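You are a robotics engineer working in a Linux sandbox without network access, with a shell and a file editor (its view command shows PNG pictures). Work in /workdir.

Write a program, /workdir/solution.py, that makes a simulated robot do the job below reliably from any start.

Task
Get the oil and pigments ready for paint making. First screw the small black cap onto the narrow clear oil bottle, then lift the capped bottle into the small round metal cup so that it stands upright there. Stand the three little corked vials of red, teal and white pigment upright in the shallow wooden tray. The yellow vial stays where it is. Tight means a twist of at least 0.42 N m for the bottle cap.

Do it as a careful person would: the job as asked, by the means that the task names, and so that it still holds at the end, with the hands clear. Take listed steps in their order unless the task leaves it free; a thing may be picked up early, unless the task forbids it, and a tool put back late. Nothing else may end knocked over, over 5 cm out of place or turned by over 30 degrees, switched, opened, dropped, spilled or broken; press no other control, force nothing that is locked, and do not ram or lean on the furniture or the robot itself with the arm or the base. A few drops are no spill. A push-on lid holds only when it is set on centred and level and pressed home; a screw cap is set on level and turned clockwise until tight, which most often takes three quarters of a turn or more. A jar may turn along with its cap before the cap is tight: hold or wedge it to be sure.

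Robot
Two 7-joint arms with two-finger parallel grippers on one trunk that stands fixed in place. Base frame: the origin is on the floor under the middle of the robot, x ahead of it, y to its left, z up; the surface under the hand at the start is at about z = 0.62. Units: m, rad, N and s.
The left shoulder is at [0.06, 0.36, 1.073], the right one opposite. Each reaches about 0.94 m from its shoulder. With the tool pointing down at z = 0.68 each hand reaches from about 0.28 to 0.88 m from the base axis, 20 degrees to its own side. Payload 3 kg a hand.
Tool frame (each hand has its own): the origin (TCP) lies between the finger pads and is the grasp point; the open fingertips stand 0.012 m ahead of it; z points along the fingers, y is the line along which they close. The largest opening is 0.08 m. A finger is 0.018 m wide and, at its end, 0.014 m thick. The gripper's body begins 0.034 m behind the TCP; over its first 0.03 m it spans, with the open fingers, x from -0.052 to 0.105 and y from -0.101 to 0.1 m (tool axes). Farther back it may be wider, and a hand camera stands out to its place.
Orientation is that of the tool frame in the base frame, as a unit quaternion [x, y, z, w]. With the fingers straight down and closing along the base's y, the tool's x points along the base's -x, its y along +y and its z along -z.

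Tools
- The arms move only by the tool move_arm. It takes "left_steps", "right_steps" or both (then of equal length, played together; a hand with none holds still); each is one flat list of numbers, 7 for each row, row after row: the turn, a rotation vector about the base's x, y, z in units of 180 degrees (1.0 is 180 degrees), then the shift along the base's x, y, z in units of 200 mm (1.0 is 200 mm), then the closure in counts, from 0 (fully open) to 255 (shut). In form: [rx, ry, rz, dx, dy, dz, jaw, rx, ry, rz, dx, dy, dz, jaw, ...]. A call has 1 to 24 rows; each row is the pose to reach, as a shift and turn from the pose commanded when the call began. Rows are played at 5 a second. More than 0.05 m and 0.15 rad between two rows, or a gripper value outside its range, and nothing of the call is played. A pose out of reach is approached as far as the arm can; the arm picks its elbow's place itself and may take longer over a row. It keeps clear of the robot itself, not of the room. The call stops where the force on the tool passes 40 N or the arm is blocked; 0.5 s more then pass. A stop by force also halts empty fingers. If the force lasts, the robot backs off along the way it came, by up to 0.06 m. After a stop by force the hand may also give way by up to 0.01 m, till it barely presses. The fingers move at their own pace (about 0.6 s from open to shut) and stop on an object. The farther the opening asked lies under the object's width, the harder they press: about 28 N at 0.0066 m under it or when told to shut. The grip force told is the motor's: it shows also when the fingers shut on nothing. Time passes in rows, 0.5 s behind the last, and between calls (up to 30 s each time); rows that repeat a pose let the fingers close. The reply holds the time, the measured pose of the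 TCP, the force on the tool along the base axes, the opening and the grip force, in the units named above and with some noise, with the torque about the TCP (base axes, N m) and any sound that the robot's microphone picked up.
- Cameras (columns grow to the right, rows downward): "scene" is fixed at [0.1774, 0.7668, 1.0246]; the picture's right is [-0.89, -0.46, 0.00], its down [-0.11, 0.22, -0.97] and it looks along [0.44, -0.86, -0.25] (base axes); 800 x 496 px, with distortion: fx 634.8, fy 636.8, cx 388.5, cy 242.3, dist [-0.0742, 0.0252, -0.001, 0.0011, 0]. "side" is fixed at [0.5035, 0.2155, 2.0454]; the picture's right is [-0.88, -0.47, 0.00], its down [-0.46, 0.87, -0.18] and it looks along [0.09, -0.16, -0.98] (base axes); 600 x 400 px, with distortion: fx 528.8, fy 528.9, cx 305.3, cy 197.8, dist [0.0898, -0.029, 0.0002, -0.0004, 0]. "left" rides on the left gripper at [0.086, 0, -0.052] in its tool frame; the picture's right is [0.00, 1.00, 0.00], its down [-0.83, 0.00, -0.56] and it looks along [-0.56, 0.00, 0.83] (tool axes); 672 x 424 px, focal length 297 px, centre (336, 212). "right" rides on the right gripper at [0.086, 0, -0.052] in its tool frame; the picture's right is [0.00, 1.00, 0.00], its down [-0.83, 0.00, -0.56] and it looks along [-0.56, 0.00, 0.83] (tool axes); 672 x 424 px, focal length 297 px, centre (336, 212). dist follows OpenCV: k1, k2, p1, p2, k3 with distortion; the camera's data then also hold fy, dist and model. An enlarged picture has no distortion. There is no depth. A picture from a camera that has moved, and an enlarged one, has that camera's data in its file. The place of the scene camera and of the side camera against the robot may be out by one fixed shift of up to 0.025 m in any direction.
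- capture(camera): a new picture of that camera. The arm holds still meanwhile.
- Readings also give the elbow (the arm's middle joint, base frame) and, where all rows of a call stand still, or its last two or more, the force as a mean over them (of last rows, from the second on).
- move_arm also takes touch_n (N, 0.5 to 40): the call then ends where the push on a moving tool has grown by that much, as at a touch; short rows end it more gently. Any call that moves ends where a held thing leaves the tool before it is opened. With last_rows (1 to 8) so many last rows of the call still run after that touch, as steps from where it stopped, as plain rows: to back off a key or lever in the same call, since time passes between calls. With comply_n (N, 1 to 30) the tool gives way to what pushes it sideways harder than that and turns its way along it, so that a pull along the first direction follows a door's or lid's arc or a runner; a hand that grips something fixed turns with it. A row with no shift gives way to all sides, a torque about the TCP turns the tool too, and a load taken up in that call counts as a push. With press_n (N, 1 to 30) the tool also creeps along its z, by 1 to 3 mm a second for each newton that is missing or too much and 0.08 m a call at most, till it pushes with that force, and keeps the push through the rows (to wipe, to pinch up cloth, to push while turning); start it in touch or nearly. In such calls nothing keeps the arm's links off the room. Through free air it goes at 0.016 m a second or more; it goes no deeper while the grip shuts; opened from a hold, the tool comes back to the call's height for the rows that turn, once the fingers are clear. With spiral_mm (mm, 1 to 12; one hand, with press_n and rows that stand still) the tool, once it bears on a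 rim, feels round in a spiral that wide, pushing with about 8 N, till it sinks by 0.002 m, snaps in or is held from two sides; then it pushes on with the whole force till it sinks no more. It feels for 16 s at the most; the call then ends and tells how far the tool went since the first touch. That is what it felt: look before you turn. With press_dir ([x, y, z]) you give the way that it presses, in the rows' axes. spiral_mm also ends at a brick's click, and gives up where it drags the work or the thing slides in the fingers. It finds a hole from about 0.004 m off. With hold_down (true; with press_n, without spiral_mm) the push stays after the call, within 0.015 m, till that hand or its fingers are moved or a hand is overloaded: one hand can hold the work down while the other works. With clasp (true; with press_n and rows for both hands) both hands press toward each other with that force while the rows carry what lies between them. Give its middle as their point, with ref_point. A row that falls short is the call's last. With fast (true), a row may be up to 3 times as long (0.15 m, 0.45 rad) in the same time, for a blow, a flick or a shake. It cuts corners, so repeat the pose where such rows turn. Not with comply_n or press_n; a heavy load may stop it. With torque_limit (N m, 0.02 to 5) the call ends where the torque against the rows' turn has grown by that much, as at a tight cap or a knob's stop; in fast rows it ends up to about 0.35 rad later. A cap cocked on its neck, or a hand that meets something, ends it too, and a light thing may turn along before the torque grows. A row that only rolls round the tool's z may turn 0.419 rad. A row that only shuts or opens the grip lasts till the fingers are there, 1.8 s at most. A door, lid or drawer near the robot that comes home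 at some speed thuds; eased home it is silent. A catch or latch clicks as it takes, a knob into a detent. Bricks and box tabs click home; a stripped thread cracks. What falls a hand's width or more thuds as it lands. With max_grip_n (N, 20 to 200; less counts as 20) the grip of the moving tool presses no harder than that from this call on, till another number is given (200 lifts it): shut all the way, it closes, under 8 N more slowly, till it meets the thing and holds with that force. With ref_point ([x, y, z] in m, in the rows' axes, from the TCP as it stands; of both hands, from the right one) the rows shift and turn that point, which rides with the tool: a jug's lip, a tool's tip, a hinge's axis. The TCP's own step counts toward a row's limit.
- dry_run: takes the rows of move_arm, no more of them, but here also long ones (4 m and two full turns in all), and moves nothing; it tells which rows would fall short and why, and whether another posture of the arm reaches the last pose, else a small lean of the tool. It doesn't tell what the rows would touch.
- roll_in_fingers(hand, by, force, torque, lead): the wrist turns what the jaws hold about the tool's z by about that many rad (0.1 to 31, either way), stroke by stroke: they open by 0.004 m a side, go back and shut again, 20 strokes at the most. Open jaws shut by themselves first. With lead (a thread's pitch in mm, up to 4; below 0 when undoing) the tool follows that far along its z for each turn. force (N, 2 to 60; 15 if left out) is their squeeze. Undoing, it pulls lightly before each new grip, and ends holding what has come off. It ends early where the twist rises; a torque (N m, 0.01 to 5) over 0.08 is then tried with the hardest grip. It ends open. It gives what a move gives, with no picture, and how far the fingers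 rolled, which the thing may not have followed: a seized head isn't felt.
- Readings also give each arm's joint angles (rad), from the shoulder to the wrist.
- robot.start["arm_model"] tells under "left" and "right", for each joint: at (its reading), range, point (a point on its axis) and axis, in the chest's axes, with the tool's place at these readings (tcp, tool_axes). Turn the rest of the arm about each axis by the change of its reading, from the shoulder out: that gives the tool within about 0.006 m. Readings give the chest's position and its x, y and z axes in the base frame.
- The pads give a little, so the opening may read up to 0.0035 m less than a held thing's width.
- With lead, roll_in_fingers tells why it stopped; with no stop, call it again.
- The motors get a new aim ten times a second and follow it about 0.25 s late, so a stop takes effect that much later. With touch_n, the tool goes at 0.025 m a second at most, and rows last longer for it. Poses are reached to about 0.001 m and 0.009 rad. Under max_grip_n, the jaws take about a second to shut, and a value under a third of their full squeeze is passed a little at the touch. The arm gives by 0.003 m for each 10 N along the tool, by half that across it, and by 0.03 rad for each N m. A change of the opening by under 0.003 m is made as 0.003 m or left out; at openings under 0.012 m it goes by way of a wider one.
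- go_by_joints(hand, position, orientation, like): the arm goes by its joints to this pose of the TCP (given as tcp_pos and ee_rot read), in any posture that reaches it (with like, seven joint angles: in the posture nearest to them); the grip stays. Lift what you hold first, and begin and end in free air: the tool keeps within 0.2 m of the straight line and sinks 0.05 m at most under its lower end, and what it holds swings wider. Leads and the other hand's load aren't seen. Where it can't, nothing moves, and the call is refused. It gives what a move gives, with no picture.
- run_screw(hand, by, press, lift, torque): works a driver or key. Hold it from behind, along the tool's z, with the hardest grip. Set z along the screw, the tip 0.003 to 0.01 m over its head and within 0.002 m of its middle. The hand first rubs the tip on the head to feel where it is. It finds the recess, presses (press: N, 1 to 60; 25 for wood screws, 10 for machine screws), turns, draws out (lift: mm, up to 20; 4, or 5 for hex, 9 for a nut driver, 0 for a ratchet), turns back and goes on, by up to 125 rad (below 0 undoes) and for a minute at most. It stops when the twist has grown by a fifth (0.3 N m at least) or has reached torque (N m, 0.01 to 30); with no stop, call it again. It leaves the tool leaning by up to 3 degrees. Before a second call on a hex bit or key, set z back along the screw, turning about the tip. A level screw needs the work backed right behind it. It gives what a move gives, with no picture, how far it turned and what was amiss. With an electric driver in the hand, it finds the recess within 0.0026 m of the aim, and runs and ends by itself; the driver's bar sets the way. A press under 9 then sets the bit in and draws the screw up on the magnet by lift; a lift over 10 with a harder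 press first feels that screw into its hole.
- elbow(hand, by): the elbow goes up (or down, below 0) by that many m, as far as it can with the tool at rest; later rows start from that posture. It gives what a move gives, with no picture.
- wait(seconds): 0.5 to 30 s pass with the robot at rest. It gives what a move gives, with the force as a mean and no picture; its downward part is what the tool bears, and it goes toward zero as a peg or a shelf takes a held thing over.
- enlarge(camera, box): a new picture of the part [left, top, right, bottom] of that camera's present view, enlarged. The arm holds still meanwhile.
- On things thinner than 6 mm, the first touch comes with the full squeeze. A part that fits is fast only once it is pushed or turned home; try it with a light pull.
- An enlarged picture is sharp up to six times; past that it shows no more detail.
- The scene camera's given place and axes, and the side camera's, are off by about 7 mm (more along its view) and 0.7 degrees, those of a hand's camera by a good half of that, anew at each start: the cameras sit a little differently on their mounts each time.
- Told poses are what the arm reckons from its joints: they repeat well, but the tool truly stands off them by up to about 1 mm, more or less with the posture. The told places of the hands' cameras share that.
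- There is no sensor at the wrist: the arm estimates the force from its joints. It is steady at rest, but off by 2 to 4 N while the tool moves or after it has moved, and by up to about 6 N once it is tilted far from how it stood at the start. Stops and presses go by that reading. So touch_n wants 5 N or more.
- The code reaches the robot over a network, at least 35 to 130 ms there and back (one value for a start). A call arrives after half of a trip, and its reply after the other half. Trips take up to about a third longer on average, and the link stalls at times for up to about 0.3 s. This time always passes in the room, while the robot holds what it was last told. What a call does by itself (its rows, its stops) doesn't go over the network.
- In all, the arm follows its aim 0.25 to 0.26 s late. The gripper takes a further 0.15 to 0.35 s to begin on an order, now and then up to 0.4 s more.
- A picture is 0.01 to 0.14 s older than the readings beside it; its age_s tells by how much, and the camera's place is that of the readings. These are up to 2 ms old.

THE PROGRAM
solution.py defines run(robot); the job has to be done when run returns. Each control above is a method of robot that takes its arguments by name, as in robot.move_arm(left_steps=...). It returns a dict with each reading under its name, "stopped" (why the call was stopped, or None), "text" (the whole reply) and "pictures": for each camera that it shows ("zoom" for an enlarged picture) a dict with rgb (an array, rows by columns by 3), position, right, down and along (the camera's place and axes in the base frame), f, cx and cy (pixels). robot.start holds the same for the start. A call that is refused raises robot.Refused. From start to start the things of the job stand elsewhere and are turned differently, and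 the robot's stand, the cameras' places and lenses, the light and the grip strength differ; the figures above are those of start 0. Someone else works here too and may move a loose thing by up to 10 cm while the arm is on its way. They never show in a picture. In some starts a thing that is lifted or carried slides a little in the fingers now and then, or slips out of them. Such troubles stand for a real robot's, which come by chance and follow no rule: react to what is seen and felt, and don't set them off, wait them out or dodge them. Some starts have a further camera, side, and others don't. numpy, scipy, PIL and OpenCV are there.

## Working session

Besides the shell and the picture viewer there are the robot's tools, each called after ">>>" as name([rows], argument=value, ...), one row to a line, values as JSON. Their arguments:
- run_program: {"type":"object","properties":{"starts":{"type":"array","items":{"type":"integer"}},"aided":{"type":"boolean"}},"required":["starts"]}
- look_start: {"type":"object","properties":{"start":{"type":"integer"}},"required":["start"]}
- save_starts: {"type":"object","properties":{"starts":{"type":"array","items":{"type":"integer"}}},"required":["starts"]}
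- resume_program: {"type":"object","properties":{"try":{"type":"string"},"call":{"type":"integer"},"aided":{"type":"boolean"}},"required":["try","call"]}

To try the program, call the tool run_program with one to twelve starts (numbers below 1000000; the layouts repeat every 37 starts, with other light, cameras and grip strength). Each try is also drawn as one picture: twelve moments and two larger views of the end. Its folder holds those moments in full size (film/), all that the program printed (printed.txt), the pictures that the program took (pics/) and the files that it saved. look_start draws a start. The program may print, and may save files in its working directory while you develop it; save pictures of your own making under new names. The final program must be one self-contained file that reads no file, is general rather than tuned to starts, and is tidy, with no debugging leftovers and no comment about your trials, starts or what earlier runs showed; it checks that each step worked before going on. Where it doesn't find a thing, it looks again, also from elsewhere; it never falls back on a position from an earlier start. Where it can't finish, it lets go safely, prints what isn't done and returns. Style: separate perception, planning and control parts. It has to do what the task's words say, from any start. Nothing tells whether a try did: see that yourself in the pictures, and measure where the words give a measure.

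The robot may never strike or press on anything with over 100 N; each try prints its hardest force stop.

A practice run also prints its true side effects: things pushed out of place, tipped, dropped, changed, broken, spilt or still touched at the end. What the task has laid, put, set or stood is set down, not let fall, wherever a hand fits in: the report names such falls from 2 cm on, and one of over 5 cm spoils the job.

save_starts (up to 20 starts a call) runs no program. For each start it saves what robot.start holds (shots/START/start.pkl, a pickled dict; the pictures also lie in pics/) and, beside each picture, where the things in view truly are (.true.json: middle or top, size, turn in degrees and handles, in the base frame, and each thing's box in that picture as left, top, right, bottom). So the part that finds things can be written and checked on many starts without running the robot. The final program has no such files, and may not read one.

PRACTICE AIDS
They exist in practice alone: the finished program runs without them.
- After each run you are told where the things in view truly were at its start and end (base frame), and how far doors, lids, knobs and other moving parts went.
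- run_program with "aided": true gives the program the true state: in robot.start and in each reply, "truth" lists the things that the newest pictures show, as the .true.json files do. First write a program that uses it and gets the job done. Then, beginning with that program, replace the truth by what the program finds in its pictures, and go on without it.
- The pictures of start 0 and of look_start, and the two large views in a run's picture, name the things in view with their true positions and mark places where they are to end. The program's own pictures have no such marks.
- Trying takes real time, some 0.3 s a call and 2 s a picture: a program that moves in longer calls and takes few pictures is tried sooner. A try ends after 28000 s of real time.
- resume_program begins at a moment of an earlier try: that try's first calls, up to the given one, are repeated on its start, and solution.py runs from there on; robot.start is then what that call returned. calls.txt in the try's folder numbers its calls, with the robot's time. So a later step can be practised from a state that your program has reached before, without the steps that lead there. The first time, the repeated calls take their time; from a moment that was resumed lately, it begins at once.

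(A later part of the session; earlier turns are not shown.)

```bash
cd /workdir && cat parts/2_planning.py
```

```text
# ======================================================================================
# Planning: kinematics and clearances
# ======================================================================================

def hand_balls(opening):
    """Balls (x, y, z, radius) in the tool frame that cover the hand; the first six are the fingers."""
    fingers = [(0.0, side * (opening / 2 + out), z, radius) for side in (-1, 1)
               for out, z, radius in ((0.007, 0.004, 0.0105), (0.009, -0.009, 0.012), (0.013, -0.024, 0.015))]
    palm = [(0.0, y, -0.056, 0.025) for y in np.linspace(-0.083, 0.083, 9)]
    body = [(0.0, y, -0.088, 0.035) for y in np.linspace(-0.072, 0.072, 5)]
    box = [(-0.044, y, z, 0.012) for y in (-0.014, 0.0, 0.014) for z in (-0.054, -0.074)]
    camera = [(0.096, y, z, 0.012) for y in (-0.006, 0.006) for z in (-0.059, -0.073)]
    camera += [(0.08, 0.0, -0.077, 0.017), (0.055, 0.0, -0.088, 0.017)]
    return np.array(fingers + palm + body + box + camera)


def thing_balls(shape):
    """Balls in a thing's own frame that cover it while it is carried."""
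    radius, small = shape.radius, min(0.008, shape.height / 2)
    around = np.linspace(0, 2 * np.pi, 12 if radius > 0.02 else 6, endpoint=False)
    foot = [((radius - small) * np.cos(a), (radius - small) * np.sin(a), small, small) for a in around]
    return np.array(foot + [(0.0, 0.0, z, radius) for z in np.arange(radius, 0.8 * shape.height, radius)])


def placed(balls, pos, rot):
    return pos[..., None, :] + balls[:, :3] @ np.swapaxes(rot, -1, -2)


class Arm:
    """Kinematics of one arm, for many postures at once."""
    STRAIGHT_ELBOW = 0.42
    LIMIT_MARGIN = 0.1

    def __init__(self, start, hand):
        model, chest = start["arm_model"][hand], np.array(start["chest position"])
        self.hand = hand
        self.zero = np.array(model["at"])
        self.low, self.high = np.array(model["range"], float).T
        self.low[3] = self.STRAIGHT_ELBOW
        self.points = np.array(model["point"]) + chest
        self.axes = unit(np.array(model["axis"], float))
        self.tcp = np.array(model["tcp"]) + chest
        self.tool = Rotation.from_matrix(np.array(model["tool_axes"]).T).as_matrix()
        self.cross = np.cross(np.eye(3), self.axes[:, None])
        self.links, self.link_centres, self.link_radii = map(np.array, zip(*self._link_balls()))
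        self.rest = self.natural(np.array([0.42, 0.34 * SIDE[hand], 1.08]), tool_rotation(-0.5 * SIDE[hand], 0.0))[0]

    def _link_balls(self):
        shoulder, upper, elbow, wrist, flange = self.points[[0, 2, 3, 4, 6]]
        fore = self.axes[4] * np.sign(self.axes[4] @ (wrist - elbow))
        along = self.tool[:, 2]
        out = unit(flange - wrist - ((flange - wrist) @ along) * along)
        side, knuckle = np.cross(out, along), wrist + 0.088 * out
        return ([(2, shoulder + (upper - shoulder) * k, 0.075) for k in (0.35, 0.7)]
                + [(3, elbow + self.axes[3] * k, 0.075) for k in (-0.05, 0.05)]
                + [(3, wrist - fore * k, 0.07) for k in (0.37, 0.30)]
                + [(4, wrist - fore * back + side * aside, radius) for back, aside, radius in (
                    (0.23, 0.0, 0.068), (0.17, 0.045, 0.063), (0.12, 0.085, 0.048), (0.06, 0.09, 0.05),
                    (0.0, 0.08, 0.064))]
                + [(5, wrist, 0.062), (5, knuckle - 0.035 * along, 0.061), (5, knuckle + 0.015 * along, 0.059),
                   (6, knuckle + 0.07 * along, 0.054), (6, knuckle + 0.085 * along + 0.06 * self.tool[:, 1], 0.034)])

    def _frames(self, joints):
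        rot, shift = np.eye(3), np.zeros(3)
        rots, shifts = [], []
        for j in range(7):
            angle = (joints[..., j] - self.zero[j])[..., None, None]
            turned = rot @ (np.eye(3) + np.sin(angle) * self.cross[j]
                            + (1 - np.cos(angle)) * (self.cross[j] @ self.cross[j]))
            rot, shift = turned, shift + (rot - turned) @ self.points[j]
            rots.append(rot)
            shifts.append(shift)
        return np.stack(rots, -3), np.stack(shifts, -2)

    def _pose(self, rots, shifts):
        return rots[..., 6, :, :] @ self.tcp + shifts[..., 6, :], rots[..., 6, :, :] @ self.tool

    def pose(self, joints):
        return self._pose(*self._frames(joints))

    def link_balls(self, joints):
        rots, shifts = self._frames(joints)
        return (rots[..., self.links, :, :] @ self.link_centres[..., None])[..., 0] + shifts[..., self.links, :]

    def balls(self, joints, opening):
        """The whole arm and its hand in one posture, as rows of (x, y, z, radius)."""
        hand = hand_balls(opening)
        return np.vstack([np.c_[self.link_balls(joints), self.link_radii],
                          np.c_[placed(hand, *self.pose(joints)), hand[:, 3]]])

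    def solve(self, pos, rot, joints, rounds):
        """Least joint motion toward the poses, as the arm's controller does it: joints and whether they got there."""
        low, high = self.low + self.LIMIT_MARGIN, self.high - self.LIMIT_MARGIN
        for done in range(rounds + 1):
            rots, shifts = self._frames(joints)
            at, facing = self._pose(rots, shifts)
            error = np.concatenate([pos - at, 0.3 * turn_between(facing, rot)], -1)
            if done == rounds or norm(error).max() < 1e-4:
                break
            axes = (rots @ self.axes[..., None])[..., 0]
            points = (rots @ self.points[..., None])[..., 0] + shifts
            columns = np.concatenate([np.cross(axes, at[..., None, :] - points), 0.3 * axes], -1)
            for _ in range(2):
                normal = np.swapaxes(columns, -1, -2) @ columns + 1e-4 * np.eye(6)
                step = (columns @ np.linalg.solve(normal, error[..., None]))[..., 0]
                columns = columns * ~((joints <= low) & (step < 0) | (joints >= high) & (step > 0))[..., None]
            step *= 0.3 / np.maximum(np.abs(step).max(-1, keepdims=True), 0.3)
            joints = np.clip(joints + step, np.minimum(low, joints), np.maximum(high, joints))
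        return joints, norm(error) < 0.001

    def natural(self, pos, rot, twist=0.0):
        """Elbow-up postures for the poses, sought from the given twist of the forearm."""
        toward = pos - 0.2 * rot[..., 2] - self.points[0]
        joints = np.tile([0.0, 0.6, 0.0, 1.7, twist, 0.85, 0.0], pos.shape[:-1] + (1,))
        joints[..., 0] = np.arctan2(toward[..., 1], toward[..., 0]) * np.sign(self.axes[0, 2])
        across = (np.swapaxes(self.pose(joints)[1], -1, -2) @ rot)[..., :2, 1]
        roll = np.arctan2(-across[..., 0], across[..., 1]) * np.sign(self.axes[6] @ self.tool[:, 2])
        middle = (self.low[6] + self.high[6]) / 2
        joints[..., 6] = np.clip((roll - middle + np.pi) % (2 * np.pi) + middle - np.pi, self.low[6], self.high[6])
        return self.solve(pos, rot, joints, 30)

    def follow(self, joints, pos, rot):
        """Postures along paths of poses (path, step), and which paths can be followed."""
        postures, reached = [], True
        for k in range(pos.shape[1]):
            joints, there = self.solve(pos[:, k], rot[:, k], joints, 4)
            postures.append(joints)
            reached = reached & there
        return np.stack(postures, 1), reached

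    def strain(self, joints):
        """Cost of being near a joint's end or near full stretch."""
        room = np.minimum(joints - self.low, self.high - joints)
        return 2 * (np.clip(1 - room / 0.45, 0, None) ** 2).sum(-1)


def box_gap(points, low, high):
    out = np.maximum(np.subtract(low, points), np.subtract(points, high))
    return norm(np.maximum(out, 0)) + np.minimum(out.max(-1), 0)


def cylinder_gap(points, radius, bottom, top):
    flat = np.stack([np.hypot(points[..., 0], points[..., 1]), points[..., 2]], -1)
    return box_gap(flat, (-1.0, bottom), (radius, top))


def thing_gap(thing, points):
    local = thing.local(points)
    if thing.shape is TRAY:
        inner = TRAY_HALF - TRAY_WALL
        return np.maximum(box_gap(local, (*-TRAY_HALF, -1.0), (*TRAY_HALF, TRAY_HEIGHT)),
                          -box_gap(local, (*-inner, TRAY_FLOOR), (*inner, 1.0)))
    return np.min([cylinder_gap(local, *part) for part in thing.shape.stack], axis=0)


def room_gap(bench, points):
    """Distance to the fixed surroundings. What lies beside and behind the bench counts as solid."""
    x, y, z = np.moveaxis(points, -1, 0)
    inside = np.minimum(bench.high[0] - x, np.minimum(y - bench.low[1], bench.high[1] - y))
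    gaps = [np.hypot(np.maximum(inside + 0.06, 0), np.maximum(z - BENCH_Z - 0.33, 0)), inside + 0.19,
            cylinder_gap(points, 0.13, 0.0, 1.3), box_gap(points, (-1.0, -0.4, 0.0), (0.2, 0.4, 0.75))]
    gaps += [box_gap(points, (*low, 0.0), (*high, BENCH_Z + 0.23)) for low, high in bench.clutter]
    if bench.fan is not None:
        local = points - (*bench.fan, BENCH_Z)
        head = np.r_[-FAN_HEAD_AHEAD * unit(bench.fan), FAN_HEAD_HEIGHT]
        gaps += [cylinder_gap(local, FAN_FOOT, 0.0, 0.035), cylinder_gap(local, 0.07, 0.0, FAN_HEAD_HEIGHT),
                 norm(local - head) - FAN_HEAD - 0.01]
    return np.min(gaps, axis=0)


def risk(gap):
    """Cost of passing something at that distance."""
    return np.where(gap < 0, np.inf, 3 * np.clip(1 - gap / 0.025, 0, None) ** 2)


@dataclass
class Space:
    """What one arm has to keep clear of: the room, the loose things, the other arm and the grasps that failed."""
    arm: Arm
    joints: np.ndarray
    bench: Bench
    things: list
    other_arm: np.ndarray
    tried: tuple = ()

    def without(self, *names):
        return replace(self, things=[thing for thing in self.things if thing.name not in names])

    def gap(self, centres, radii):
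        other = self.other_arm
        squares = (centres ** 2).sum(-1)[..., None] - 2 * centres @ other[:, :3].T + (other[:, :3] ** 2).sum(-1)
        gaps = [room_gap(self.bench, centres), (np.sqrt(np.abs(squares)) - other[:, 3]).min(-1)]
        return (np.min(gaps + [thing_gap(thing, centres) for thing in self.things], axis=0) - radii).min(-1)

    def hand_gap(self, pos, rot, opening):
        balls = hand_balls(opening)
        centres = placed(balls, pos, rot)
        over_bench = (centres[..., 6:, 2] - balls[6:, 3]).min(-1) - BENCH_Z
        return np.minimum(self.gap(centres, balls[:, 3]), 2 * over_bench)

    def link_gap(self, joints):
        centres, radii = self.arm.link_balls(joints), self.arm.link_radii
        return np.minimum(self.gap(centres, radii), 2 * ((centres[..., 2] - radii).min(-1) - BENCH_Z))

    def arm_gap(self, joints, opening):
        return np.minimum(self.link_gap(joints), self.hand_gap(*self.arm.pose(joints), opening))

    def path_cost(self, joints, pos, rot, opening):
        """Cost of following paths of poses from the given postures, and the postures on the way."""
        postures, reached = self.arm.follow(joints, pos, rot)
        gap = np.minimum(self.link_gap(postures), self.hand_gap(pos, rot, opening)).min(1)
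        return np.where(reached, risk(gap) + self.arm.strain(postures).max(1), np.inf), postures

    def stand_cost(self, pos, rot, opening, way_out, twist=0.0):
        """Cost of standing at each pose and leaving it by the offsets way_out, and the postures for it."""
        path = pos[:, None] + np.concatenate([np.zeros_like(way_out[..., :1, :]), way_out], -2)
        rots = np.repeat(rot[:, None], path.shape[1], 1)
        cost, postures = np.full(len(pos), np.inf), np.zeros(path.shape[:2] + (7,))
        live = np.flatnonzero(norm(pos - 0.2 * rot[..., 2] - self.arm.points[0]) < 0.85)
        live = live[self.hand_gap(path[live], rots[live], opening).min(1) > 0]
        if len(live):
            joints, reached = self.arm.natural(pos[live], rot[live], twist)
            live, joints = live[reached], joints[reached]
        if len(live):
            cost[live], postures[live] = self.path_cost(joints, path[live], rots[live], opening)
        return cost, postures


# ======================================================================================
# Planning: grips, routes and places
# ======================================================================================

HEADINGS = np.radians(np.arange(-180, 180, 15.0))
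HOVER = 0.075
RISE = np.outer([0.02, 0.045, HOVER], UP)
FINGERTIP = np.array([0.009, 0.0, 0.012])
FINGER_PLAY, RELEASE_PLAY = 0.02, 0.01
HOLD_TILT, HOLD_HEIGHT, HOLD_SHORT = np.radians(-88), 0.068, 0.004
HOLD_STANDOFF, HOLD_RISE = 0.055, 0.09
LOW = 0.016
BENCH_HEIGHTS, OPEN_BOTTLE_HEIGHTS = (LOW, 0.045, 0.08), (LOW,)
SEATED, PITCH = 0.009, 0.004
LIFT_STEPS = 4
STROKE = np.radians(90)


@dataclass
class Grip:
    """How the fingers lie on a thing: the tool's tilt in degrees, and the TCP's offset from the grip point.

    A fallen thing is set down with the tool's tilt changed by swing.
    """
    tilt: float
    higher: float = 0.0
    short: float = 0.0
    swing: float = 0.0

    @property
    def price(self):
        return 1.5 * (self.tilt / 45) ** 2 + 0.3 * (self.tilt != 0) + (self.short / 0.005) ** 2

    def poses(self, points, headings):
        rot = tool_rotation(headings, np.full(len(headings), np.radians(self.tilt)))
        return points + self.higher * UP - self.short * unit(rot[..., 2] * (1, 1, 0)), rot


@dataclass
class Load:
    """A thing in the fingers, in the tool frame. It is set down upright, or else with the tool at set_tilt."""
    held: Thing
    width: float
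    set_tilt: float = None

    @property
    def up(self):
        return self.held.axis if self.set_tilt is None else UP @ tool_rotation(0.0, np.radians(self.set_tilt))

    @property
    def sole(self):
        return self.held.sole(self.up)

    def balls(self):
        balls = thing_balls(self.held.shape)
        return np.c_[placed(balls, self.held.pos, self.held.rot), balls[:, 3]]


@dataclass
class Grasp:
    """A tool pose on a thing, the arm's postures from there along its way out, and what the hand then holds."""
    hand: str
    pos: np.ndarray
    rot: np.ndarray
    postures: np.ndarray
    cost: float
    load: Load = None


@dataclass
class Goal:
    """Places for a thing's foot with their costs, and the heights over the bench at which it may travel."""
    feet: np.ndarray
    costs: np.ndarray
    heights: tuple


@dataclass
class Route:
    """Tool poses from the lift to above the place, and the place of the thing's foot."""
    pos: np.ndarray
    rot: np.ndarray
    foot: np.ndarray
    cost: float


@dataclass
class Capping:
    """One hand's hold on the bottle, and the other hand's grasp on the cap with its place on the neck."""
    hold: Grasp
    grasp: Grasp
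    cost: float


def cheapest(costs, count):
    order = np.argsort(costs, axis=None)[:count]
    return order[np.isfinite(costs.ravel()[order])]


def grips_for(shape, fingertips=False):
    """The grips with which a thing may be taken, the plainest first."""
    if shape is CAP:
        return [Grip(0)]
    if shape is VIAL:
< truncated lines 333-398 >
...  best = grasps[g], Route(paths[keep[k]], rots[keep[k]], feet[p], total[k])
    return best


def carry_paths(grasp, pos, rot, heights):
    """Level paths from a grasp to above a place, straight or bowed, turning either way round, and their costs."""
    share = np.linspace(0, 1, 33)
    upright = aligning(grasp.rot @ grasp.load.up)
    lean, spin = turn_between(np.eye(3), upright), turn_between(upright @ grasp.rot, rot)[2]
    foot_under_tool = -(rot @ grasp.load.sole)[2]
    across = np.cross(UP, unit((pos - grasp.pos) * (1, 1, 0)))
    paths, rots, costs = [], [], []
    for way in [spin] + [spin - 2 * np.pi * np.sign(spin)] * int(abs(spin) > 1.5):
        turning = yawed(way * share) @ turn(np.outer(share, lean)) @ grasp.rot
        for height in heights:
            z = BENCH_Z + height + foot_under_tool
            start, end = np.r_[grasp.pos[:2], z], np.r_[pos[:2], z]
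            lift = grasp.pos + np.outer(np.arange(LIFT_STEPS) / LIFT_STEPS, start - grasp.pos)
            for bow in (0.0, 0.04, -0.04, 0.08, -0.08, 0.14, -0.14):
                level = start + np.outer(share, end - start) + np.outer(bow * np.sin(np.pi * share), across)
                paths.append(np.vstack([lift, level]))
                rots.append(np.concatenate([np.tile(grasp.rot, (LIFT_STEPS, 1, 1)), turning]))
                costs.append(15 * (height - heights[0]) + 4 * abs(bow) + 0.05 * abs(way))
    return np.array(paths), np.array(rots), np.array(costs)


def lowered(space, grasp, route):
    """The route with its first stretch just over the bench, as far as there is room, so that a slip does no harm."""
    space, load, level = space.without(grasp.load.held.name), grasp.load, slice(LIFT_STEPS, None)
    balls, left = load.balls(), norm((route.pos - route.pos[-1])[level, :2])
    spare = (route.pos[-1] + route.rot[-1] @ load.sole)[2] - BENCH_Z - LOW
    paths = np.array([route.pos[level] - np.outer(spare * ramp(left, climb, climb + 0.05), UP)
                      for climb in (0.08, 0.12, 0.16, 0.22, 0.3, 9.0)])
    rots = np.broadcast_to(route.rot[level], paths.shape + (3,))
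    costs = space.path_cost(np.tile(grasp.postures[0], (len(paths), 1)), paths, rots, load.width)[0]
    costs = costs + risk(space.gap(placed(balls, paths, rots), balls[:, 3]).min(1) - 0.005)
    return replace(route, pos=paths[np.argmin(costs + np.linspace(0, 0.5, len(paths)))] if np.isfinite(costs.min())
                   else paths[-1], rot=route.rot[level])


def plan_transfer(spaces, thing, goal, grips=None):
    """The cheapest grasp and route, by either hand, that set a thing on the goal; or None."""
    best = None
    for grip, space in product(grips or grips_for(thing.shape), spaces):
        if best and best[1].cost < grip.price + 1.5 and space is spaces[0]:
            break
        grasps = plan_grasps(space, thing, grip)
        for alike in [[grasp] for grasp in grasps] if thing.lying else [grasps]:
            plan = alike and plan_route(space, alike, goal)
            if plan and (not best or plan[1].cost < best[1].cost) and plan_transit(space, plan[0].postures[-1]):
                best = plan
    return best


def free_spots(bench, things, thing, near, count):
    """Spots on the bare bench with room around them for that thing, the nearest to near first."""
    margin = thing.shape.radius + 0.04
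    grid = np.meshgrid(*(np.arange(low + margin, high - margin, 0.03) for low, high in zip(bench.low, bench.high)))
    feet = np.stack([*grid, np.full_like(grid[0], BENCH_Z)], -1).reshape(-1, 3)
    low = feet + 0.01 * UP
    gaps = [room_gap(bench, low)] + [thing_gap(other, low) for other in things if other.name != thing.name]
    gaps += [norm(feet - other.pos) - other.shape.radius for other in things if other.shape is TRAY]
    feet = feet[np.min(gaps, axis=0) > thing.shape.radius + 0.03]
    return feet[np.argsort(norm(feet[:, :2] - near[:2]))[:count]]


def bench_goal(feet, near, heights=BENCH_HEIGHTS):
    return Goal(feet, 8 * norm(feet[:, :2] - near[:2]), heights)


def cup_goal(spaces, cup):
    """The middle of the cup's floor, or a little nearer to either shoulder."""
    nearer = [0.002 * unit((space.arm.points[0] - cup.pos) * (1, 1, 0)) for space in spaces]
    return Goal(cup.pos + CUP_FLOOR * UP + np.array([np.zeros(3)] + nearer), np.array([0.0, 3.0, 3.0]), (0.08, 0.1))


def tray_goal(spaces, tray, waiting):
    """Places in the tray for one of the waiting vials, priced so that the others still find room."""
    spaces = [space.without(*(vial.name for vial in waiting)) for space in spaces]
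    later = len(waiting) - 1
    half = TRAY_HALF - TRAY_WALL - VIAL.radius - 0.005
    grid = np.meshgrid(np.linspace(-half[0], half[0], 9), np.linspace(-half[1], half[1], 7))
    feet = tray.pos + np.stack([*grid, np.full_like(grid[0], TRAY_FLOOR)], -1).reshape(-1, 3) @ tray.rot.T
    for other in spaces[0].things:
        if other.shape is VIAL:
            feet = feet[thing_gap(other, feet + 0.02 * UP) > VIAL.radius + 0.006]
    near_wall = 1.5 * np.clip(1 - (half - np.abs(tray.local(feet)[:, :2])).min(1) / 0.015, 0, None)

    opening = VIAL.grip_width + RELEASE_PLAY
    balls, spot = hand_balls(opening), np.repeat(np.arange(len(feet)), len(HEADINGS))
    prices, spots, blocking = [], [], []
    for space in spaces:
        for grip in grips_for(VIAL):
            pos, rot = grip.poses(feet[spot] + VIAL.grip_height * UP, np.tile(HEADINGS, len(feet)))
            cost = space.stand_cost(pos, rot, opening, RISE[-1:])[0] + grip.price + near_wall[spot]
            keep = cheapest(cost, 200)
            local = placed(balls, pos[keep], rot[keep])[:, None] - feet[:, None, :]
            gap = (cylinder_gap(local, VIAL.radius, 0.0, VIAL.height) - balls[:, 3]).min(-1)
            apart = norm(feet[spot[keep], None] - feet) - 2 * VIAL.radius - 0.006
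            prices.append(cost[keep])
            spots.append(spot[keep])
            blocking.append(risk(np.minimum(gap, apart)))
            if len(keep) == 200:
                break
    prices, spots, blocking = map(np.concatenate, (prices, spots, blocking))

    def by_spot(costs):
        least = np.full(len(feet), np.inf)
        np.minimum.at(least, spots, costs)
        return least

    def cost_to_come(costs, count):
        if count < 2:
            return costs.min(initial=np.inf) if count else 0.0
        return (by_spot(costs) + (costs[:, None] + blocking).min(0, initial=np.inf)).min()

    to_come = np.minimum([cost_to_come(prices + blocking[:, k], later) for k in range(len(feet))], 50)
    keep = cheapest(by_spot(prices) + to_come, 10)
    return Goal(feet[keep], near_wall[keep] + to_come[keep] - to_come[keep].min(initial=50), (0.045, 0.08, 0.2))


def plan_staging(spaces, thing, goal):
    """A low transfer to a spot on the bench from which the goal can be reached with a new grasp; or None."""
    feet = free_spots(spaces[0].bench, spaces[0].things, thing, thing.pos, 1000)
    handy = np.array([0.65, np.clip(goal.feet[0, 1], -0.15, 0.15), BENCH_Z])
    for foot in feet[np.argsort(norm(feet - handy) + 1.2 * np.maximum(norm(feet - thing.pos), 0.08))][:60:3]:
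        if norm(foot - thing.pos) > 0.04:
            plan = plan_transfer(spaces, thing, bench_goal(foot[None], foot), grips_for(thing.shape, fingertips=True))
            if plan and plan_transfer(spaces, Thing(thing.name, thing.shape, foot), goal):
                return plan
    return None


def plan_righting(spaces, thing):
    """A transfer that turns a fallen thing toward upright, or first lays it where that can be done; or None."""
    centre = np.array([0.6, np.clip(thing.pos[1], -0.15, 0.15), BENCH_Z])
    near, handy = (free_spots(spaces[0].bench, spaces[0].things, thing, spot, 60)[::6] for spot in (thing.pos, centre))
    return (plan_transfer(spaces, thing, bench_goal(np.vstack([near, handy]), centre), righting_grips(thing.shape))
            or plan_transfer(spaces, thing, bench_goal(handy, centre), [Grip(tilt, 0.004 * (thing.grip_width > 0.05))
                                                                        for tilt in (0, 15, -15, 30, -30, -45)]))


def plan_delivery(spaces, things, goal):
    """The next transfer that gets one of the things to the goal, or else nearer to it: (grasp, route), or None."""
    if not len(goal.feet):
        return None
    things = sorted(things, key=lambda thing: norm(thing.pos - goal.feet[0]))
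    for planner in (plan_transfer, plan_staging):
        for thing in things:
            plan = planner(spaces, thing, goal)
            if plan:
                return plan
    return None


def plan_holds(space, bottle, count):
    """The ways to hold the standing bottle from the side, under its shoulder, best first."""
    headings = SIDE[space.arm.hand] * -np.radians(np.arange(20.0, 120.0, 10.0)) + np.pi
    rot = tool_rotation(headings, np.full(len(headings), HOLD_TILT))
    ahead = unit(rot[..., 2] * (1, 1, 0))
    pos = bottle.pos + HOLD_HEIGHT * UP - HOLD_SHORT * ahead
    way_out = np.stack([-HOLD_STANDOFF * back * ahead + up * UP for back, up in ((0.5, 0), (1, 0), (1, HOLD_RISE / 2), (1, HOLD_RISE))], 1)
    holds = []
    for twist in (0.0, 1.8, -1.8):
        cost, postures = space.without("bottle").stand_cost(pos, rot, 0.08, way_out, twist)
        holds += [Grasp(space.arm.hand, pos[k], rot[k], postures[k], cost[k]) for k in cheapest(cost, count)]
    return sorted(holds, key=lambda hold: hold.cost)[:count]


def neck_goal(bottle):
    return Goal((bottle.pos + NECK_TOP * UP)[None], np.zeros(1), (NECK_TOP + 0.03,))


def stroke_costs(space, pos, rot, joints):
    """For poses on the cap: the cost of turning clockwise by one stroke from each."""
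    rots = yawed(np.linspace(0, -STROKE, 7)) @ rot[:, None]
    return space.path_cost(joints, np.repeat(pos[:, None], 7, 1), rots, CAP.grip_width + 0.01)[0]


def plan_cap_route(space, grasps, bottle):
    """The way to bring the cap onto the neck in a heading from which it can be screwed on."""
    goal = neck_goal(bottle)
    pos, rot, _ = place_poses(grasps[0].load, grasps[0].rot, goal.feet)
    pos = pos - 0.012 * UP
    joints, reached = space.arm.natural(pos, rot)
    headings = np.where(reached, stroke_costs(space.without("bottle", "cap"), pos, rot, joints), np.inf)
    return plan_route(space.without("bottle"), grasps, goal, headings)


def plan_capping(spaces, bottle, cap):
    """The cheapest hold on the bottle beside which the other hand can fetch the cap and screw it on; or None."""
    best = None
    things = [thing for thing in spaces[0].things if thing.name != "bottle"] + [bottle]
    for holder, turner in (spaces, spaces[::-1]):
        for hold in plan_holds(replace(holder, things=things), bottle, 4):
            if best and hold.cost > best.cost - 1:
                break
            beside = replace(turner, things=things, other_arm=holder.arm.balls(hold.postures[0], 2 * bottle.shape.radius))
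            grasps = plan_grasps(beside, cap, Grip(0))
            plan = grasps and plan_cap_route(beside, grasps, bottle)
            if (plan and (not best or hold.cost + plan[1].cost < best.cost)
                    and plan_transit(replace(holder, things=things), hold.postures[-1])
                    and plan_transit(beside, plan[0].postures[-1])):
                best = Capping(hold, plan[0], hold.cost + plan[1].cost)
    return best


def plan_work_spot(spaces, bottle, cap):
    """A low carry of the open bottle to the nearest spot where it can be held and capped; or None."""
    best, found = None, 0
    for foot in free_spots(spaces[0].bench, spaces[0].things, bottle, bottle.pos, 250):
        capping = norm(foot - bottle.pos) > 0.02 and plan_capping(spaces, replace(bottle, pos=foot), cap)
        plan = capping and plan_transfer(spaces, bottle, bench_goal(foot[None], bottle.pos, OPEN_BOTTLE_HEIGHTS))
        if plan:
            found += 1
            if not best or capping.cost + plan[1].cost < best[0]:
                best = capping.cost + plan[1].cost, plan
            if found >= 4:
                break


def plan_transit(space, end, opening=0.08):
    """Postures that lead the empty arm to the posture end through free air; or None."""
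    arm, start, rest = space.arm, space.joints, space.arm.rest
    nodes = [start, end, rest]
    for joints in (start, end):
        pos, rot = arm.pose(joints)
        back = unit((arm.points[0] - pos) * (1, 1, 0))
        offsets = np.array([UP * up + back * away for up, away in ((0.07, 0), (0.15, 0), (0.25, 0.05), (0.05, 0.1),
                                                                    (0.15, 0.15), (0.3, 0.2))])
        path = pos + offsets[:, None] * np.linspace(0.2, 1, 5)[:, None]
        postures, reached = arm.follow(np.tile(joints, (len(path), 1)), path, np.broadcast_to(rot, path.shape + (3,)))
        nodes += list(postures[reached, -1])
    nodes += [(node + rest) / 2 for node in nodes[3:]]
    gaps = space.arm_gap(np.array(nodes), opening)

    def leg_cost(a, b):
        joints = np.linspace(nodes[a], nodes[b], 3 + int(np.abs(nodes[a] - nodes[b]).max() / 0.03))
        pos = arm.pose(joints)[0]
        gap = space.arm_gap(joints, opening)
        wanted = np.minimum(0.03, np.minimum(gaps[0] + 0.2 * norm(pos - origin), gaps[1] + 0.2 * norm(pos - target)))
        low = np.clip(1 - (pos[1:, 2] - BENCH_Z) / 0.24, 0, None) @ norm(np.diff(pos[:, :2], axis=0))
        return np.inf if (gap < wanted - 0.006).any() else 0.3 + norm(nodes[a] - nodes[b]) + 30 * low

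    origin, target = arm.pose(start)[0], arm.pose(end)[0]
    queue, settled = [(0.0, 0.0, True, [0])], set()
    while queue:
        _, spent, checked, way = heapq.heappop(queue)
        here = way[-1]
        if here in settled:
            continue
        if not checked:
            spent += leg_cost(way[-2], here)
            if np.isfinite(spent):
                heapq.heappush(queue, (spent + norm(nodes[here] - end), spent, True, way))
        elif here == 1:
            return [nodes[k] for k in way[1:]]
        else:
            settled.add(here)
            for k in set(range(len(nodes))) - settled:
                guess = spent + 0.3 + norm(nodes[k] - nodes[here]) + norm(nodes[k] - end)
                heapq.heappush(queue, (guess, spent, False, way + [k]))
    return None


def viewpoint(hand, x, y, z, heading, tilt):
    """A pose to look from, given for the left hand in metres and degrees, and mirrored for the right."""
    return np.array([x, y * SIDE[hand], z]), tool_rotation(np.radians(heading) * SIDE[hand], np.radians(tilt))


def plan_viewpoints():
    """Poses from which the hands' cameras see the bench from many sides: (hand, position, rotation)."""
    places = ((0.55, 0.12, 1.05, -40, -10), (0.68, 0.02, 1.06, 0, -10), (0.45, 0.30, 1.0, 0, -25),
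              (0.55, 0.08, 1.03, 70, -10), (0.62, 0.25, 1.1, -100, -10), (0.62, 0.1, 0.95, -20, 0))
    return [(hand, *viewpoint(hand, *place)) for hand in HANDS for place in places]
```

```bash
cd /workdir && cat parts/3_control.py
```

```text
# ======================================================================================
# Control: moves
# ======================================================================================

class Hands:
    """The robot's two arms: their readings, and moves given as poses in the base frame."""
    WIDEST = 0.08

    def __init__(self, robot):
        self.robot, self.readings = robot, robot.start
        self.arms = {hand: Arm(robot.start, hand) for hand in HANDS}
        self.jaw = dict.fromkeys(HANDS, self.WIDEST)
        self.aim = {hand: self.pose(hand) for hand in HANDS}

    def read(self, hand, what):
        return np.array(self.readings[f"{hand}_{what}"], float)

    def pose(self, hand):
        return self.read(hand, "tcp_pos"), Rotation.from_quat(self.read(hand, "ee_rot")).as_matrix()

    def joints(self, hand):
        return self.read(hand, "joint angles")

    def opening(self, hand):
        return float(self.read(hand, "opening"))

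    def balls(self, hand):
        return self.arms[hand].balls(self.joints(hand), self.opening(hand))

    def play(self, hand, turns, shifts, **options):
        """One call of move_arm. Returns why it stopped, or None."""
        counts = np.clip(255 * (1 - self.jaw[hand] / self.WIDEST), 0, 255)
        rows = np.c_[np.divide(turns, np.pi), np.divide(shifts, 0.2), np.full(len(turns), counts)]
        self.readings = self.robot.move_arm(**{f"{hand}_steps": rows.ravel().tolist()}, **options)
        pos, rot = self.aim[hand]
        off_course = self.readings["stopped"] or "press_n" in options or "out of reach" in self.readings["text"]
        self.aim[hand] = self.pose(hand) if off_course else (pos + shifts[-1], turn(turns[-1]) @ rot)
        return self.readings["stopped"]

    def stay(self, hand, rows, **options):
        return self.play(hand, np.zeros((rows, 3)), np.zeros((rows, 3)), **options)

    def follow(self, hand, positions, rotations, step=0.025, **options):
        """Go through the poses in rows of at most step. Returns why the move stopped, or None."""
        pos, rot = self.aim[hand]
        positions, rotations = np.vstack([pos, positions]), np.concatenate([rot[None], rotations])
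        turns = turn_between(rotations[:-1], rotations[1:])
        rows = np.maximum(norm(np.diff(positions, axis=0)) / step, norm(turns) / min(0.14, 5 * step + 0.02)) + 1e-6
        marks = np.r_[0, np.cumsum(rows)]
        at = np.interp(np.linspace(0, marks[-1], int(np.ceil(marks[-1])) + 1)[1:], marks, np.arange(len(marks)))
        leg = np.minimum(at.astype(int), len(rows) - 1)
        share = (at - leg)[:, None]
        path = positions[leg] + share * (positions[leg + 1] - positions[leg])
        facing = turn(share * turns[leg]) @ rotations[leg]
        for first in range(0, len(path), 24):
            part = slice(first, first + 24)
            pos, rot = self.aim[hand]
            if norm(path[first] - pos) > 0.05 or norm(turn_between(rot, facing[first])) > 0.15:
                return "the way is out of reach"
            stopped = self.play(hand, turn_between(rot, facing[part]), path[part] - pos, **options)
            if stopped:
                return stopped
        return None

    def move(self, hand, pos, rot=None, step=0.025, **options):
        return self.follow(hand, pos[None], (self.aim[hand][1] if rot is None else rot)[None], step, **options)

    def settle(self, hand, pos, rot, tolerance):
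        """Close the last small gap to a pose in free air, aiming past it by what the arm lags."""
        for _ in range(2):
            (at, facing), (aim_pos, aim_rot) = self.pose(hand), self.aim[hand]
            if norm((pos - at)[:2]) < tolerance and norm(pos - at) < 2 * tolerance and norm(turn_between(facing, rot)) < 0.012:
                return
            if norm(pos - aim_pos) < tolerance / 2:
                expect_free(self.move(hand, aim_pos + 0.7 * (pos - at), rot, 0.01))
            else:
                expect_free(self.move(hand, pos, rot, 0.01))
        if norm(pos - self.pose(hand)[0]) > 0.004:
            raise Trouble(f"the {hand} hand does not reach its place")

    def set_opening(self, hand, width):
        self.jaw[hand] = width
        self.stay(hand, 1)

    def go(self, hand, postures):
        """Go by the joints through the postures, in stretches short enough to keep to the planned line."""
        for posture in postures:
            start = self.joints(hand)
            for joints in np.linspace(start, posture, 2 + int(np.abs(posture - start)[:6].max() / 1.2))[1:]:
                pos, rot = self.arms[hand].pose(joints)
                self.readings = self.robot.go_by_joints(hand=hand, position=pos.tolist(), like=joints.tolist(),
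                                                        orientation=Rotation.from_matrix(rot).as_quat().tolist())
                self.aim[hand] = self.pose(hand) if self.readings["stopped"] else (pos, rot)
                expect_free(self.readings["stopped"])

    def twist(self, hand):
        """The torque about the vertical between that hand and the other, as both of them feel it."""
        return (self.read(hand, "ft_torque")[2] - self.read(OTHER[hand], "ft_torque")[2]) / 2


def expect_free(stopped):
    if stopped:
        raise Trouble(f"a move was stopped: {stopped}")


# ======================================================================================
# Control: skills
# ======================================================================================

class Worker:
    """Looks, picks, carries and screws, checking each step."""
    SURVEY = ((0.55, 0.08, 1.03, 45, -15), (0.52, 0.18, 0.93, -15, 0), (0.55, 0.12, 1.05, -70, -15))
    TIGHT = 0.42

    def __init__(self, robot):
        self.robot, self.hands, self.eyes = robot, Hands(robot), Eyes()
        self.loads = dict.fromkeys(HANDS)
        self.ways_out = {hand: [] for hand in HANDS}
        self.tried, self.missing = [], set()

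    @property
    def things(self):
        return self.eyes.things

    def carried(self):
        return {load.held.name for load in self.loads.values() if load}

    def load_now(self, hand):
        return self.loads[hand].held.carried_to(*self.hands.pose(hand))

    # ---- looking

    def view(self, hand, picture=None):
        hands = self.hands
        picture = picture or self.robot.capture(camera=hand)["pictures"][hand]
        return self.eyes.tune(View(hand, picture, hands.pose(hand), hands.opening(hand), hands.balls(OTHER[hand]),
                                   self.loads[hand] and self.load_now(hand)))

    def survey(self):
        """Picture the bench from high up with both hands, and find everything on it."""
        views = [self.view(hand, self.robot.start["pictures"].get(hand)) for hand in HANDS]
        rests = {hand: arm.pose(arm.rest) for hand, arm in self.hands.arms.items()}
        self.hands.move(HANDS[1], *rests[HANDS[1]], step=0.045)
        for hand in HANDS:
            for pos, rot in [viewpoint(hand, *place) for place in self.SURVEY] + [rests[hand]]:
                self.hands.move(hand, pos, rot, 0.045)
                views.append(self.view(hand))
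        self.eyes.survey(views)

    def look(self, hand, name, insist=False):
        """Look afresh with that hand's camera, and with the other's if the named thing doesn't show or one is lost."""
        views, seen = [], {None}
        for camera in (hand, OTHER[hand]):
            views.append(self.view(camera))
            seen |= self.eyes.update(views, self.carried() | self.missing)
            if self.loads[camera]:
                self.loads[camera].held = self.eyes.measure_load(views[-1]).seen_from(*self.hands.pose(camera))
            if name in seen and self.eyes.lost <= self.missing:
                return
        if insist and name not in seen:
            self.eyes.lost.add(name)
        if name in self.eyes.lost:
            raise Trouble(f"the {name} is not to be seen where it was")

    def overview(self):
        """Look over the bench from more and more places, until each thing has shown or the places are used up."""
        for hand in HANDS:
            self.rest(hand)
        views, unseen = [], set(self.eyes.shapes)
        for hand, *pose in [(hand,) for hand in HANDS] + plan_viewpoints():
            if pose:
                self.rest(OTHER[hand])
                joints, reached = self.hands.arms[hand].natural(*pose)
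                way = reached and plan_transit(self.space(hand), joints)
                if not way:
                    continue
                self.hands.go(hand, way)
            views.append(self.view(hand))
            if len(views) > 4:
                self.eyes.lost |= unseen
            unseen = unseen - self.eyes.update(views, ()) | self.eyes.lost
            if not unseen:
                break
        self.missing = set(self.eyes.lost)

    def find(self, *names):
        """The named things, after a new look over the bench if one of them or anything else has got lost."""
        if self.eyes.lost - (self.missing - set(names)):
            self.overview()
        for name in self.eyes.lost.intersection(names):
            raise Trouble(f"the {name} is nowhere to be found")
        return [self.things[name] for name in names]

    # ---- getting about

    def space(self, hand, other_at_rest=False):
        hands, other = self.hands, self.hands.arms[OTHER[hand]]
        balls = other.balls(other.rest, hands.WIDEST) if other_at_rest else hands.balls(OTHER[hand])
        things = [thing for name, thing in self.things.items() if name not in self.carried()]
        return Space(hands.arms[hand], hands.joints(hand), self.eyes.bench, things, balls, self.tried)

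    def spaces(self):
        return [self.space(hand, other_at_rest=True) for hand in HANDS]

    def transit(self, hand, joints):
        way = plan_transit(self.space(hand), joints, self.hands.opening(hand))
        if way is None:
            raise Trouble(f"no free way for the {hand} arm")
        self.hands.go(hand, way)

    def rest(self, hand):
        if np.abs(self.hands.joints(hand) - self.hands.arms[hand].rest).max() > 0.3:
            self.transit(hand, self.hands.arms[hand].rest)

    def move_in(self, hand, pos, rot, step, touch):
        """A guarded move toward something, remembered so that the hand can leave the same way."""
        self.ways_out[hand].append(self.hands.aim[hand][0])
        return self.hands.move(hand, pos, rot, step, touch_n=touch)

    def back_out(self, hand):
        while self.ways_out[hand]:
            expect_free(self.hands.move(hand, self.ways_out[hand].pop(), step=0.015))

    def let_go(self, hand):
        if self.hands.jaw[hand] == 0:
            self.hands.set_opening(hand, self.hands.opening(hand) + RELEASE_PLAY + 0.002)
        self.loads[hand] = None
        self.back_out(hand)

    # ---- picking and placing

    def approach(self, grasp, name, opening, stations):
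        """Come to a grasp by way of the stations, following the thing with the camera."""
        hand, hands, planned = grasp.hand, self.hands, self.things[name]
        self.transit(hand, grasp.postures[-1])
        hands.jaw[hand], pos = opening, grasp.pos
        for k, station in enumerate(stations):
            if k and self.move_in(hand, pos + station, grasp.rot, 0.006, 10):
                raise Trouble(f"the hand touched something on the way to the {name}")
            self.look(hand, name, insist=not k)
            pos = grasp.pos + self.things[name].grip_point - planned.grip_point
            if norm(pos - grasp.pos) > 0.008 or norm(self.things[name].axis - planned.axis) > 0.15:
                raise Trouble(f"the {name} is not where it was")
            hands.settle(hand, pos + station, grasp.rot, 0.003 if station.any() else 0.0008)

    def close_on(self, hand, name, width):
        hands = self.hands
        hands.set_opening(hand, 0.0)
        if not -0.008 < hands.opening(hand) - width < 0.003:
            raise Trouble(f"the fingers did not close on the {name} as expected")

    def pick(self, grasp):
        name, width = grasp.load.held.name, grasp.load.width
        self.tried.append(grasp)
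        self.approach(grasp, name, min(width + FINGER_PLAY, self.hands.WIDEST), (RISE[-1], np.zeros(3)))
        self.close_on(grasp.hand, name, width)
        self.tried.pop()
        self.loads[grasp.hand] = replace(grasp.load)
        self.ways_out[grasp.hand].clear()

    def check_grip(self, hand, stopped=None):
        if self.hands.opening(hand) < self.loads[hand].width / 2:
            thing, self.loads[hand] = self.load_now(hand), None
            self.eyes.dropped(thing)
            raise Trouble(f"the {thing.name} slipped out of the fingers")
        expect_free(stopped)

    def carry(self, hand, planner, target=None):
        """Carry the load to above its place, following the target with the camera. Returns the place."""
        hands = self.hands
        for _ in range(4):
            here = Grasp(hand, *hands.aim[hand], hands.joints(hand)[None], 0.0, self.loads[hand])
            plan = planner(self.space(hand), [here])
            if not plan:
                raise Trouble(f"no free way for the {here.load.held.name}")
            route, foot = lowered(self.space(hand), *plan), plan[1].foot
            anchor = target and self.things[target].local(foot)
            self.check_grip(hand, hands.move(hand, route.pos[0], route.rot[0], 0.015))
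            far = int(np.sum(norm((route.pos - route.pos[-1])[:, :2]) > 0.12))
            parts = [slice(far), slice(far, None)] if target and far > 4 else [slice(None)]
            for part in parts:
                self.check_grip(hand, hands.follow(hand, route.pos[part], route.rot[part], 0.02))
                self.look(hand, target)
                if target:
                    foot = self.things[target].pos + self.things[target].rot @ anchor
                if norm(foot - route.foot) > 0.008:
                    break
            else:
                return foot
        raise Trouble(f"the {target} keeps moving")

    def line_up(self, hand, foot):
        """Bring the load level and exactly over the place. Returns the tool's pose with the load set down."""
        load, (pos, rot) = self.loads[hand], self.hands.aim[hand]
        rot = aligning(rot @ load.up) @ rot
        down = foot - rot @ load.sole
        self.hands.settle(hand, np.r_[down[:2], pos[2]], rot, 0.0006 if load.held.shape is CAP else 0.001)
        self.check_grip(hand)
        return down, rot

    def lower(self, hand, down, rot, beyond):
        """Lower the load until it bears. Returns how far above the pose down that was."""
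        hands = self.hands
        self.ways_out[hand].append(np.r_[down[:2], max(hands.pose(hand)[0][2], down[2] + HOVER)])
        stopped = hands.pose(hand)[0][2] > down[2] + 0.012 and hands.move(hand, down + 0.01 * UP, rot, 0.005, touch_n=7)
        self.check_grip(hand)
        if not stopped:
            stopped = hands.move(hand, down - beyond * UP, rot, 0.0015, touch_n=5)
            self.check_grip(hand)
        return hands.pose(hand)[0][2] - down[2] if stopped else -np.inf

    def set_down(self, hand, foot):
        name = self.loads[hand].held.name
        height = self.lower(hand, *self.line_up(hand, foot), 0.007)
        if not -0.005 < height < 0.012:
            raise Trouble(f"the {name} did not come to rest where it should")
        self.eyes.note(self.eyes.rested(self.load_now(hand)), 0.003)
        self.let_go(hand)
        self.look(hand, name, insist=True)

    def transfer(self, grasp, planner, target=None):
        self.rest(OTHER[grasp.hand])
        self.pick(grasp)
        self.set_down(grasp.hand, self.carry(grasp.hand, planner, target))

    def shift(self, grasp, route, heights=BENCH_HEIGHTS):
        """Move a thing to another spot of the bench."""
        self.transfer(grasp, partial(plan_route, goal=Goal(route.foot[None], np.zeros(1), heights)))

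    def stand_up(self, thing):
        plan = plan_righting(self.spaces(), thing)
        if not plan:
            raise Trouble(f"no way to stand the {thing.name} up")
        self.shift(*plan)

    def deliver(self, things, target, goal_of):
        """Take one of the things to the target, or first to a spot from which that can be done."""
        goal = goal_of()
        plan = plan_delivery(self.spaces(), things, goal)
        if not plan:
            raise Trouble(f"no way to bring the {' or the '.join(thing.name for thing in things)} to the {target}")
        if norm(goal.feet - plan[1].foot).min() > 1e-6:
            return self.shift(*plan)
        known = self.things[target].pos

        def planner(space, grasps):
            unmoved = norm(self.things[target].pos - known) < 0.008
            return unmoved and plan_route(space, grasps, goal) or plan_route(space, grasps, goal_of())

        return self.transfer(plan[0], planner, target)

    def put_aside(self, hand):
        self.back_out(hand)
        thing = self.load_now(hand)
        spots = free_spots(self.eyes.bench, self.space(hand).things, thing, thing.pos, 120)[::3]
        self.set_down(hand, self.carry(hand, partial(plan_route, goal=bench_goal(spots, thing.pos, BENCH_HEIGHTS + (0.2,)))))

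    def put_straight_down(self, hand):
        pos, rot = self.hands.aim[hand]
        self.lower(hand, pos + (BENCH_Z - self.load_now(hand).sole()[2]) * UP, rot, 0.015)
        self.eyes.dropped(self.load_now(hand))

    def free_hands(self):
        """Set down whatever is carried, on a free spot or else where it is, and let go with both hands."""
        for hand in sorted(HANDS, key=lambda hand: not self.loads[hand]):
            for put_down in (self.put_aside, self.put_aside, self.put_straight_down):
                if self.loads[hand]:
                    self.attempt(put_down, hand)
            self.attempt(self.let_go, hand)

    def attempt(self, action, *arguments):
        """Do something that may go wrong. Returns whether it went well."""
        try:
            action(*arguments)
        except (Trouble, self.robot.Refused) as trouble:
            print("Trouble:", trouble)
            return False
        return True

    # ---- the cap

    def hold_bottle(self, hold):
        back = -HOLD_STANDOFF * unit(hold.rot[:, 2] * (1, 1, 0))
        self.approach(hold, "bottle", self.hands.WIDEST, (back + HOLD_RISE * UP, back, np.zeros(3)))
        self.close_on(hold.hand, "bottle", 2 * OPEN_BOTTLE.radius)
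        self.eyes.note(self.things["bottle"], 0.002)

    def seat_cap(self, hand):
        """Set the carried cap on the neck so that it sinks to the start of the thread."""
        hands = self.hands
        foot = self.carry(hand, lambda space, grasps: plan_cap_route(space, grasps, self.things["bottle"]), "bottle")
        down, rot = self.line_up(hand, foot)
        height = self.lower(hand, down - SEATED * UP, rot, 0.006)
        if height > SEATED / 2:
            hands.stay(hand, 10, press_n=8, spiral_mm=4)
            self.check_grip(hand)
            height = hands.pose(hand)[0][2] - down[2] + SEATED
        if not abs(height) < SEATED / 2:
            raise Trouble("the cap does not sit on the neck")

    def regrip_cap(self, hand, pos, rot):
        self.hands.set_opening(hand, CAP.grip_width + RELEASE_PLAY)
        expect_free(self.hands.move(hand, pos, rot))
        self.close_on(hand, "cap", CAP.grip_width)

    def screw_cap(self, hand):
        """Turn the seated cap clockwise, stroke by stroke, until it takes well over the twist asked for."""
        hands, cap, rot = self.hands, self.load_now(hand), self.hands.pose(hand)[1]
        seated, start, turned = cap.grip_point, aligning(-rot[:, 2]) @ rot, 0.0
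        if norm(seated - hands.pose(hand)[0]) > 0.0015 or norm(turn_between(rot, start)) > 0.03:
            self.regrip_cap(hand, seated, start)
            self.loads[hand].held = cap.seen_from(seated, start)
        for stroke in range(10):
            slack = hands.twist(hand)
            stiff = hands.play(hand, np.outer(np.linspace(0, -STROKE, 15)[1:], UP), np.zeros((14, 3)),
                               press_n=4 if stroke else 6, torque_limit=0.3)
            if not stroke and stiff:
                hands.move(hand, seated, start)
                raise Trouble("the cap sits cocked on the neck")
            self.loads[hand] = None
            self.eyes.lost.add("cap")
            for _ in range(12 if stiff else 0):
                if hands.twist(hand) - slack > self.TIGHT + 0.22 or turn_between(hands.pose(hand)[1], start)[2] > STROKE + 0.15:
                    break
                hands.play(hand, [-0.06 * UP], [np.zeros(3)])
            turned += turn_between(hands.pose(hand)[1], start)[2]
            loaded = hands.twist(hand)
            hands.set_opening(hand, CAP.grip_width + RELEASE_PLAY)
            if loaded - hands.twist(hand) > self.TIGHT + 0.1:
                return self.eyes.capped()
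            self.regrip_cap(hand, seated - PITCH * turned / (2 * np.pi) * UP, start)
        raise Trouble("the cap does not get tight")


# ======================================================================================
# Control: the job
# ======================================================================================

class Job:
    """The task's steps in their order. Each is begun anew, from what is seen, until it is done."""
    TRIES = 9

    def __init__(self, worker):
        self.worker, self.things = worker, worker.things
        self.bottle_placed = self.checked = False

    def cap_bottle(self):
        worker = self.worker
        bottle, cap = worker.find("bottle", "cap")
        for thing in (bottle, cap):
            if not thing.upright:
                return worker.stand_up(thing)
        capping = plan_capping(worker.spaces(), bottle, cap)
        move = (not capping or capping.cost > 5 and not self.bottle_placed) and plan_work_spot(worker.spaces(), bottle, cap)
        if move:
            worker.shift(*move, OPEN_BOTTLE_HEIGHTS)
        elif not capping:
            raise Trouble("no way to hold the bottle and reach it with the cap")
        self.bottle_placed = True
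        if not move:
            holder, turner = capping.hold.hand, capping.grasp.hand
            worker.rest(turner)
            worker.hold_bottle(capping.hold)
            worker.pick(capping.grasp)
            worker.seat_cap(turner)
            worker.screw_cap(turner)
            worker.let_go(turner)
            worker.rest(turner)
            worker.let_go(holder)
        return None

    def bottle_into_cup(self):
        worker = self.worker
        bottle, _ = worker.find("bottle", "cup")
        if self.in_cup():
            return
        if bottle.upright:
            worker.deliver([bottle], "cup", lambda: cup_goal(worker.spaces(), self.things["cup"]))
        else:
            worker.stand_up(bottle)

    def vial_into_tray(self):
        worker = self.worker
        waiting = [name for name in VIALS if not self.in_tray(name)]
        _, *vials = worker.find("tray", *([name for name in waiting if name not in worker.missing] or waiting))
        vials = [vial for vial in vials if not self.in_tray(vial.name)]
        standing = [vial for vial in vials if vial.upright]
        if len(standing) < len(vials):
            worker.stand_up(next(vial for vial in vials if not vial.upright))
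        elif vials:
            worker.deliver(vials, "tray", lambda: tray_goal(worker.spaces(), self.things["tray"], vials))

    def check(self):
        self.worker.overview()
        for hand in HANDS:
            self.worker.rest(hand)
        self.checked = True

    def stands(self, name):
        return name not in self.worker.eyes.lost and self.things[name].upright

    def in_cup(self):
        return self.stands("bottle") and "cup" in self.things and norm((self.things["bottle"].pos - self.things["cup"].pos)[:2]) < 0.02

    def in_tray(self, name):
        return (self.stands(name) and "tray" in self.things
                and (np.abs(self.things["tray"].local(self.things[name].pos)[:2]) < TRAY_HALF - TRAY_WALL).all())

    def open_steps(self):
        """What is not done yet, in the order of the job, each with the step that does it if there is one."""
        capped, waiting = "cap" not in self.worker.eyes.shapes, [name for name in VIALS if not self.in_tray(name)]
        steps = [(capped, "the cap is not tight on the bottle", self.cap_bottle),
                 (self.in_cup(), "the bottle does not stand in the cup", capped and self.bottle_into_cup),
                 (not waiting, f"vials that do not stand in the tray: {', '.join(waiting)}", self.vial_into_tray),
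                 (self.checked, "the hands are not back and the work is not checked", self.check)]
        return {text: step for done, text, step in steps if not done}

    def do(self):
        tries = Counter()
        while steps := [(text, step) for text, step in self.open_steps().items() if step and tries[text] < self.TRIES]:
            text, step = steps[0]
            tries[text] += 1
            self.checked = False
            if not self.worker.attempt(step):
                self.worker.free_hands()


def run(robot):
    job = Job(Worker(robot))
    if job.worker.attempt(job.worker.survey):
        job.do()
    for text in job.open_steps():
        print("Not done:", text)
```

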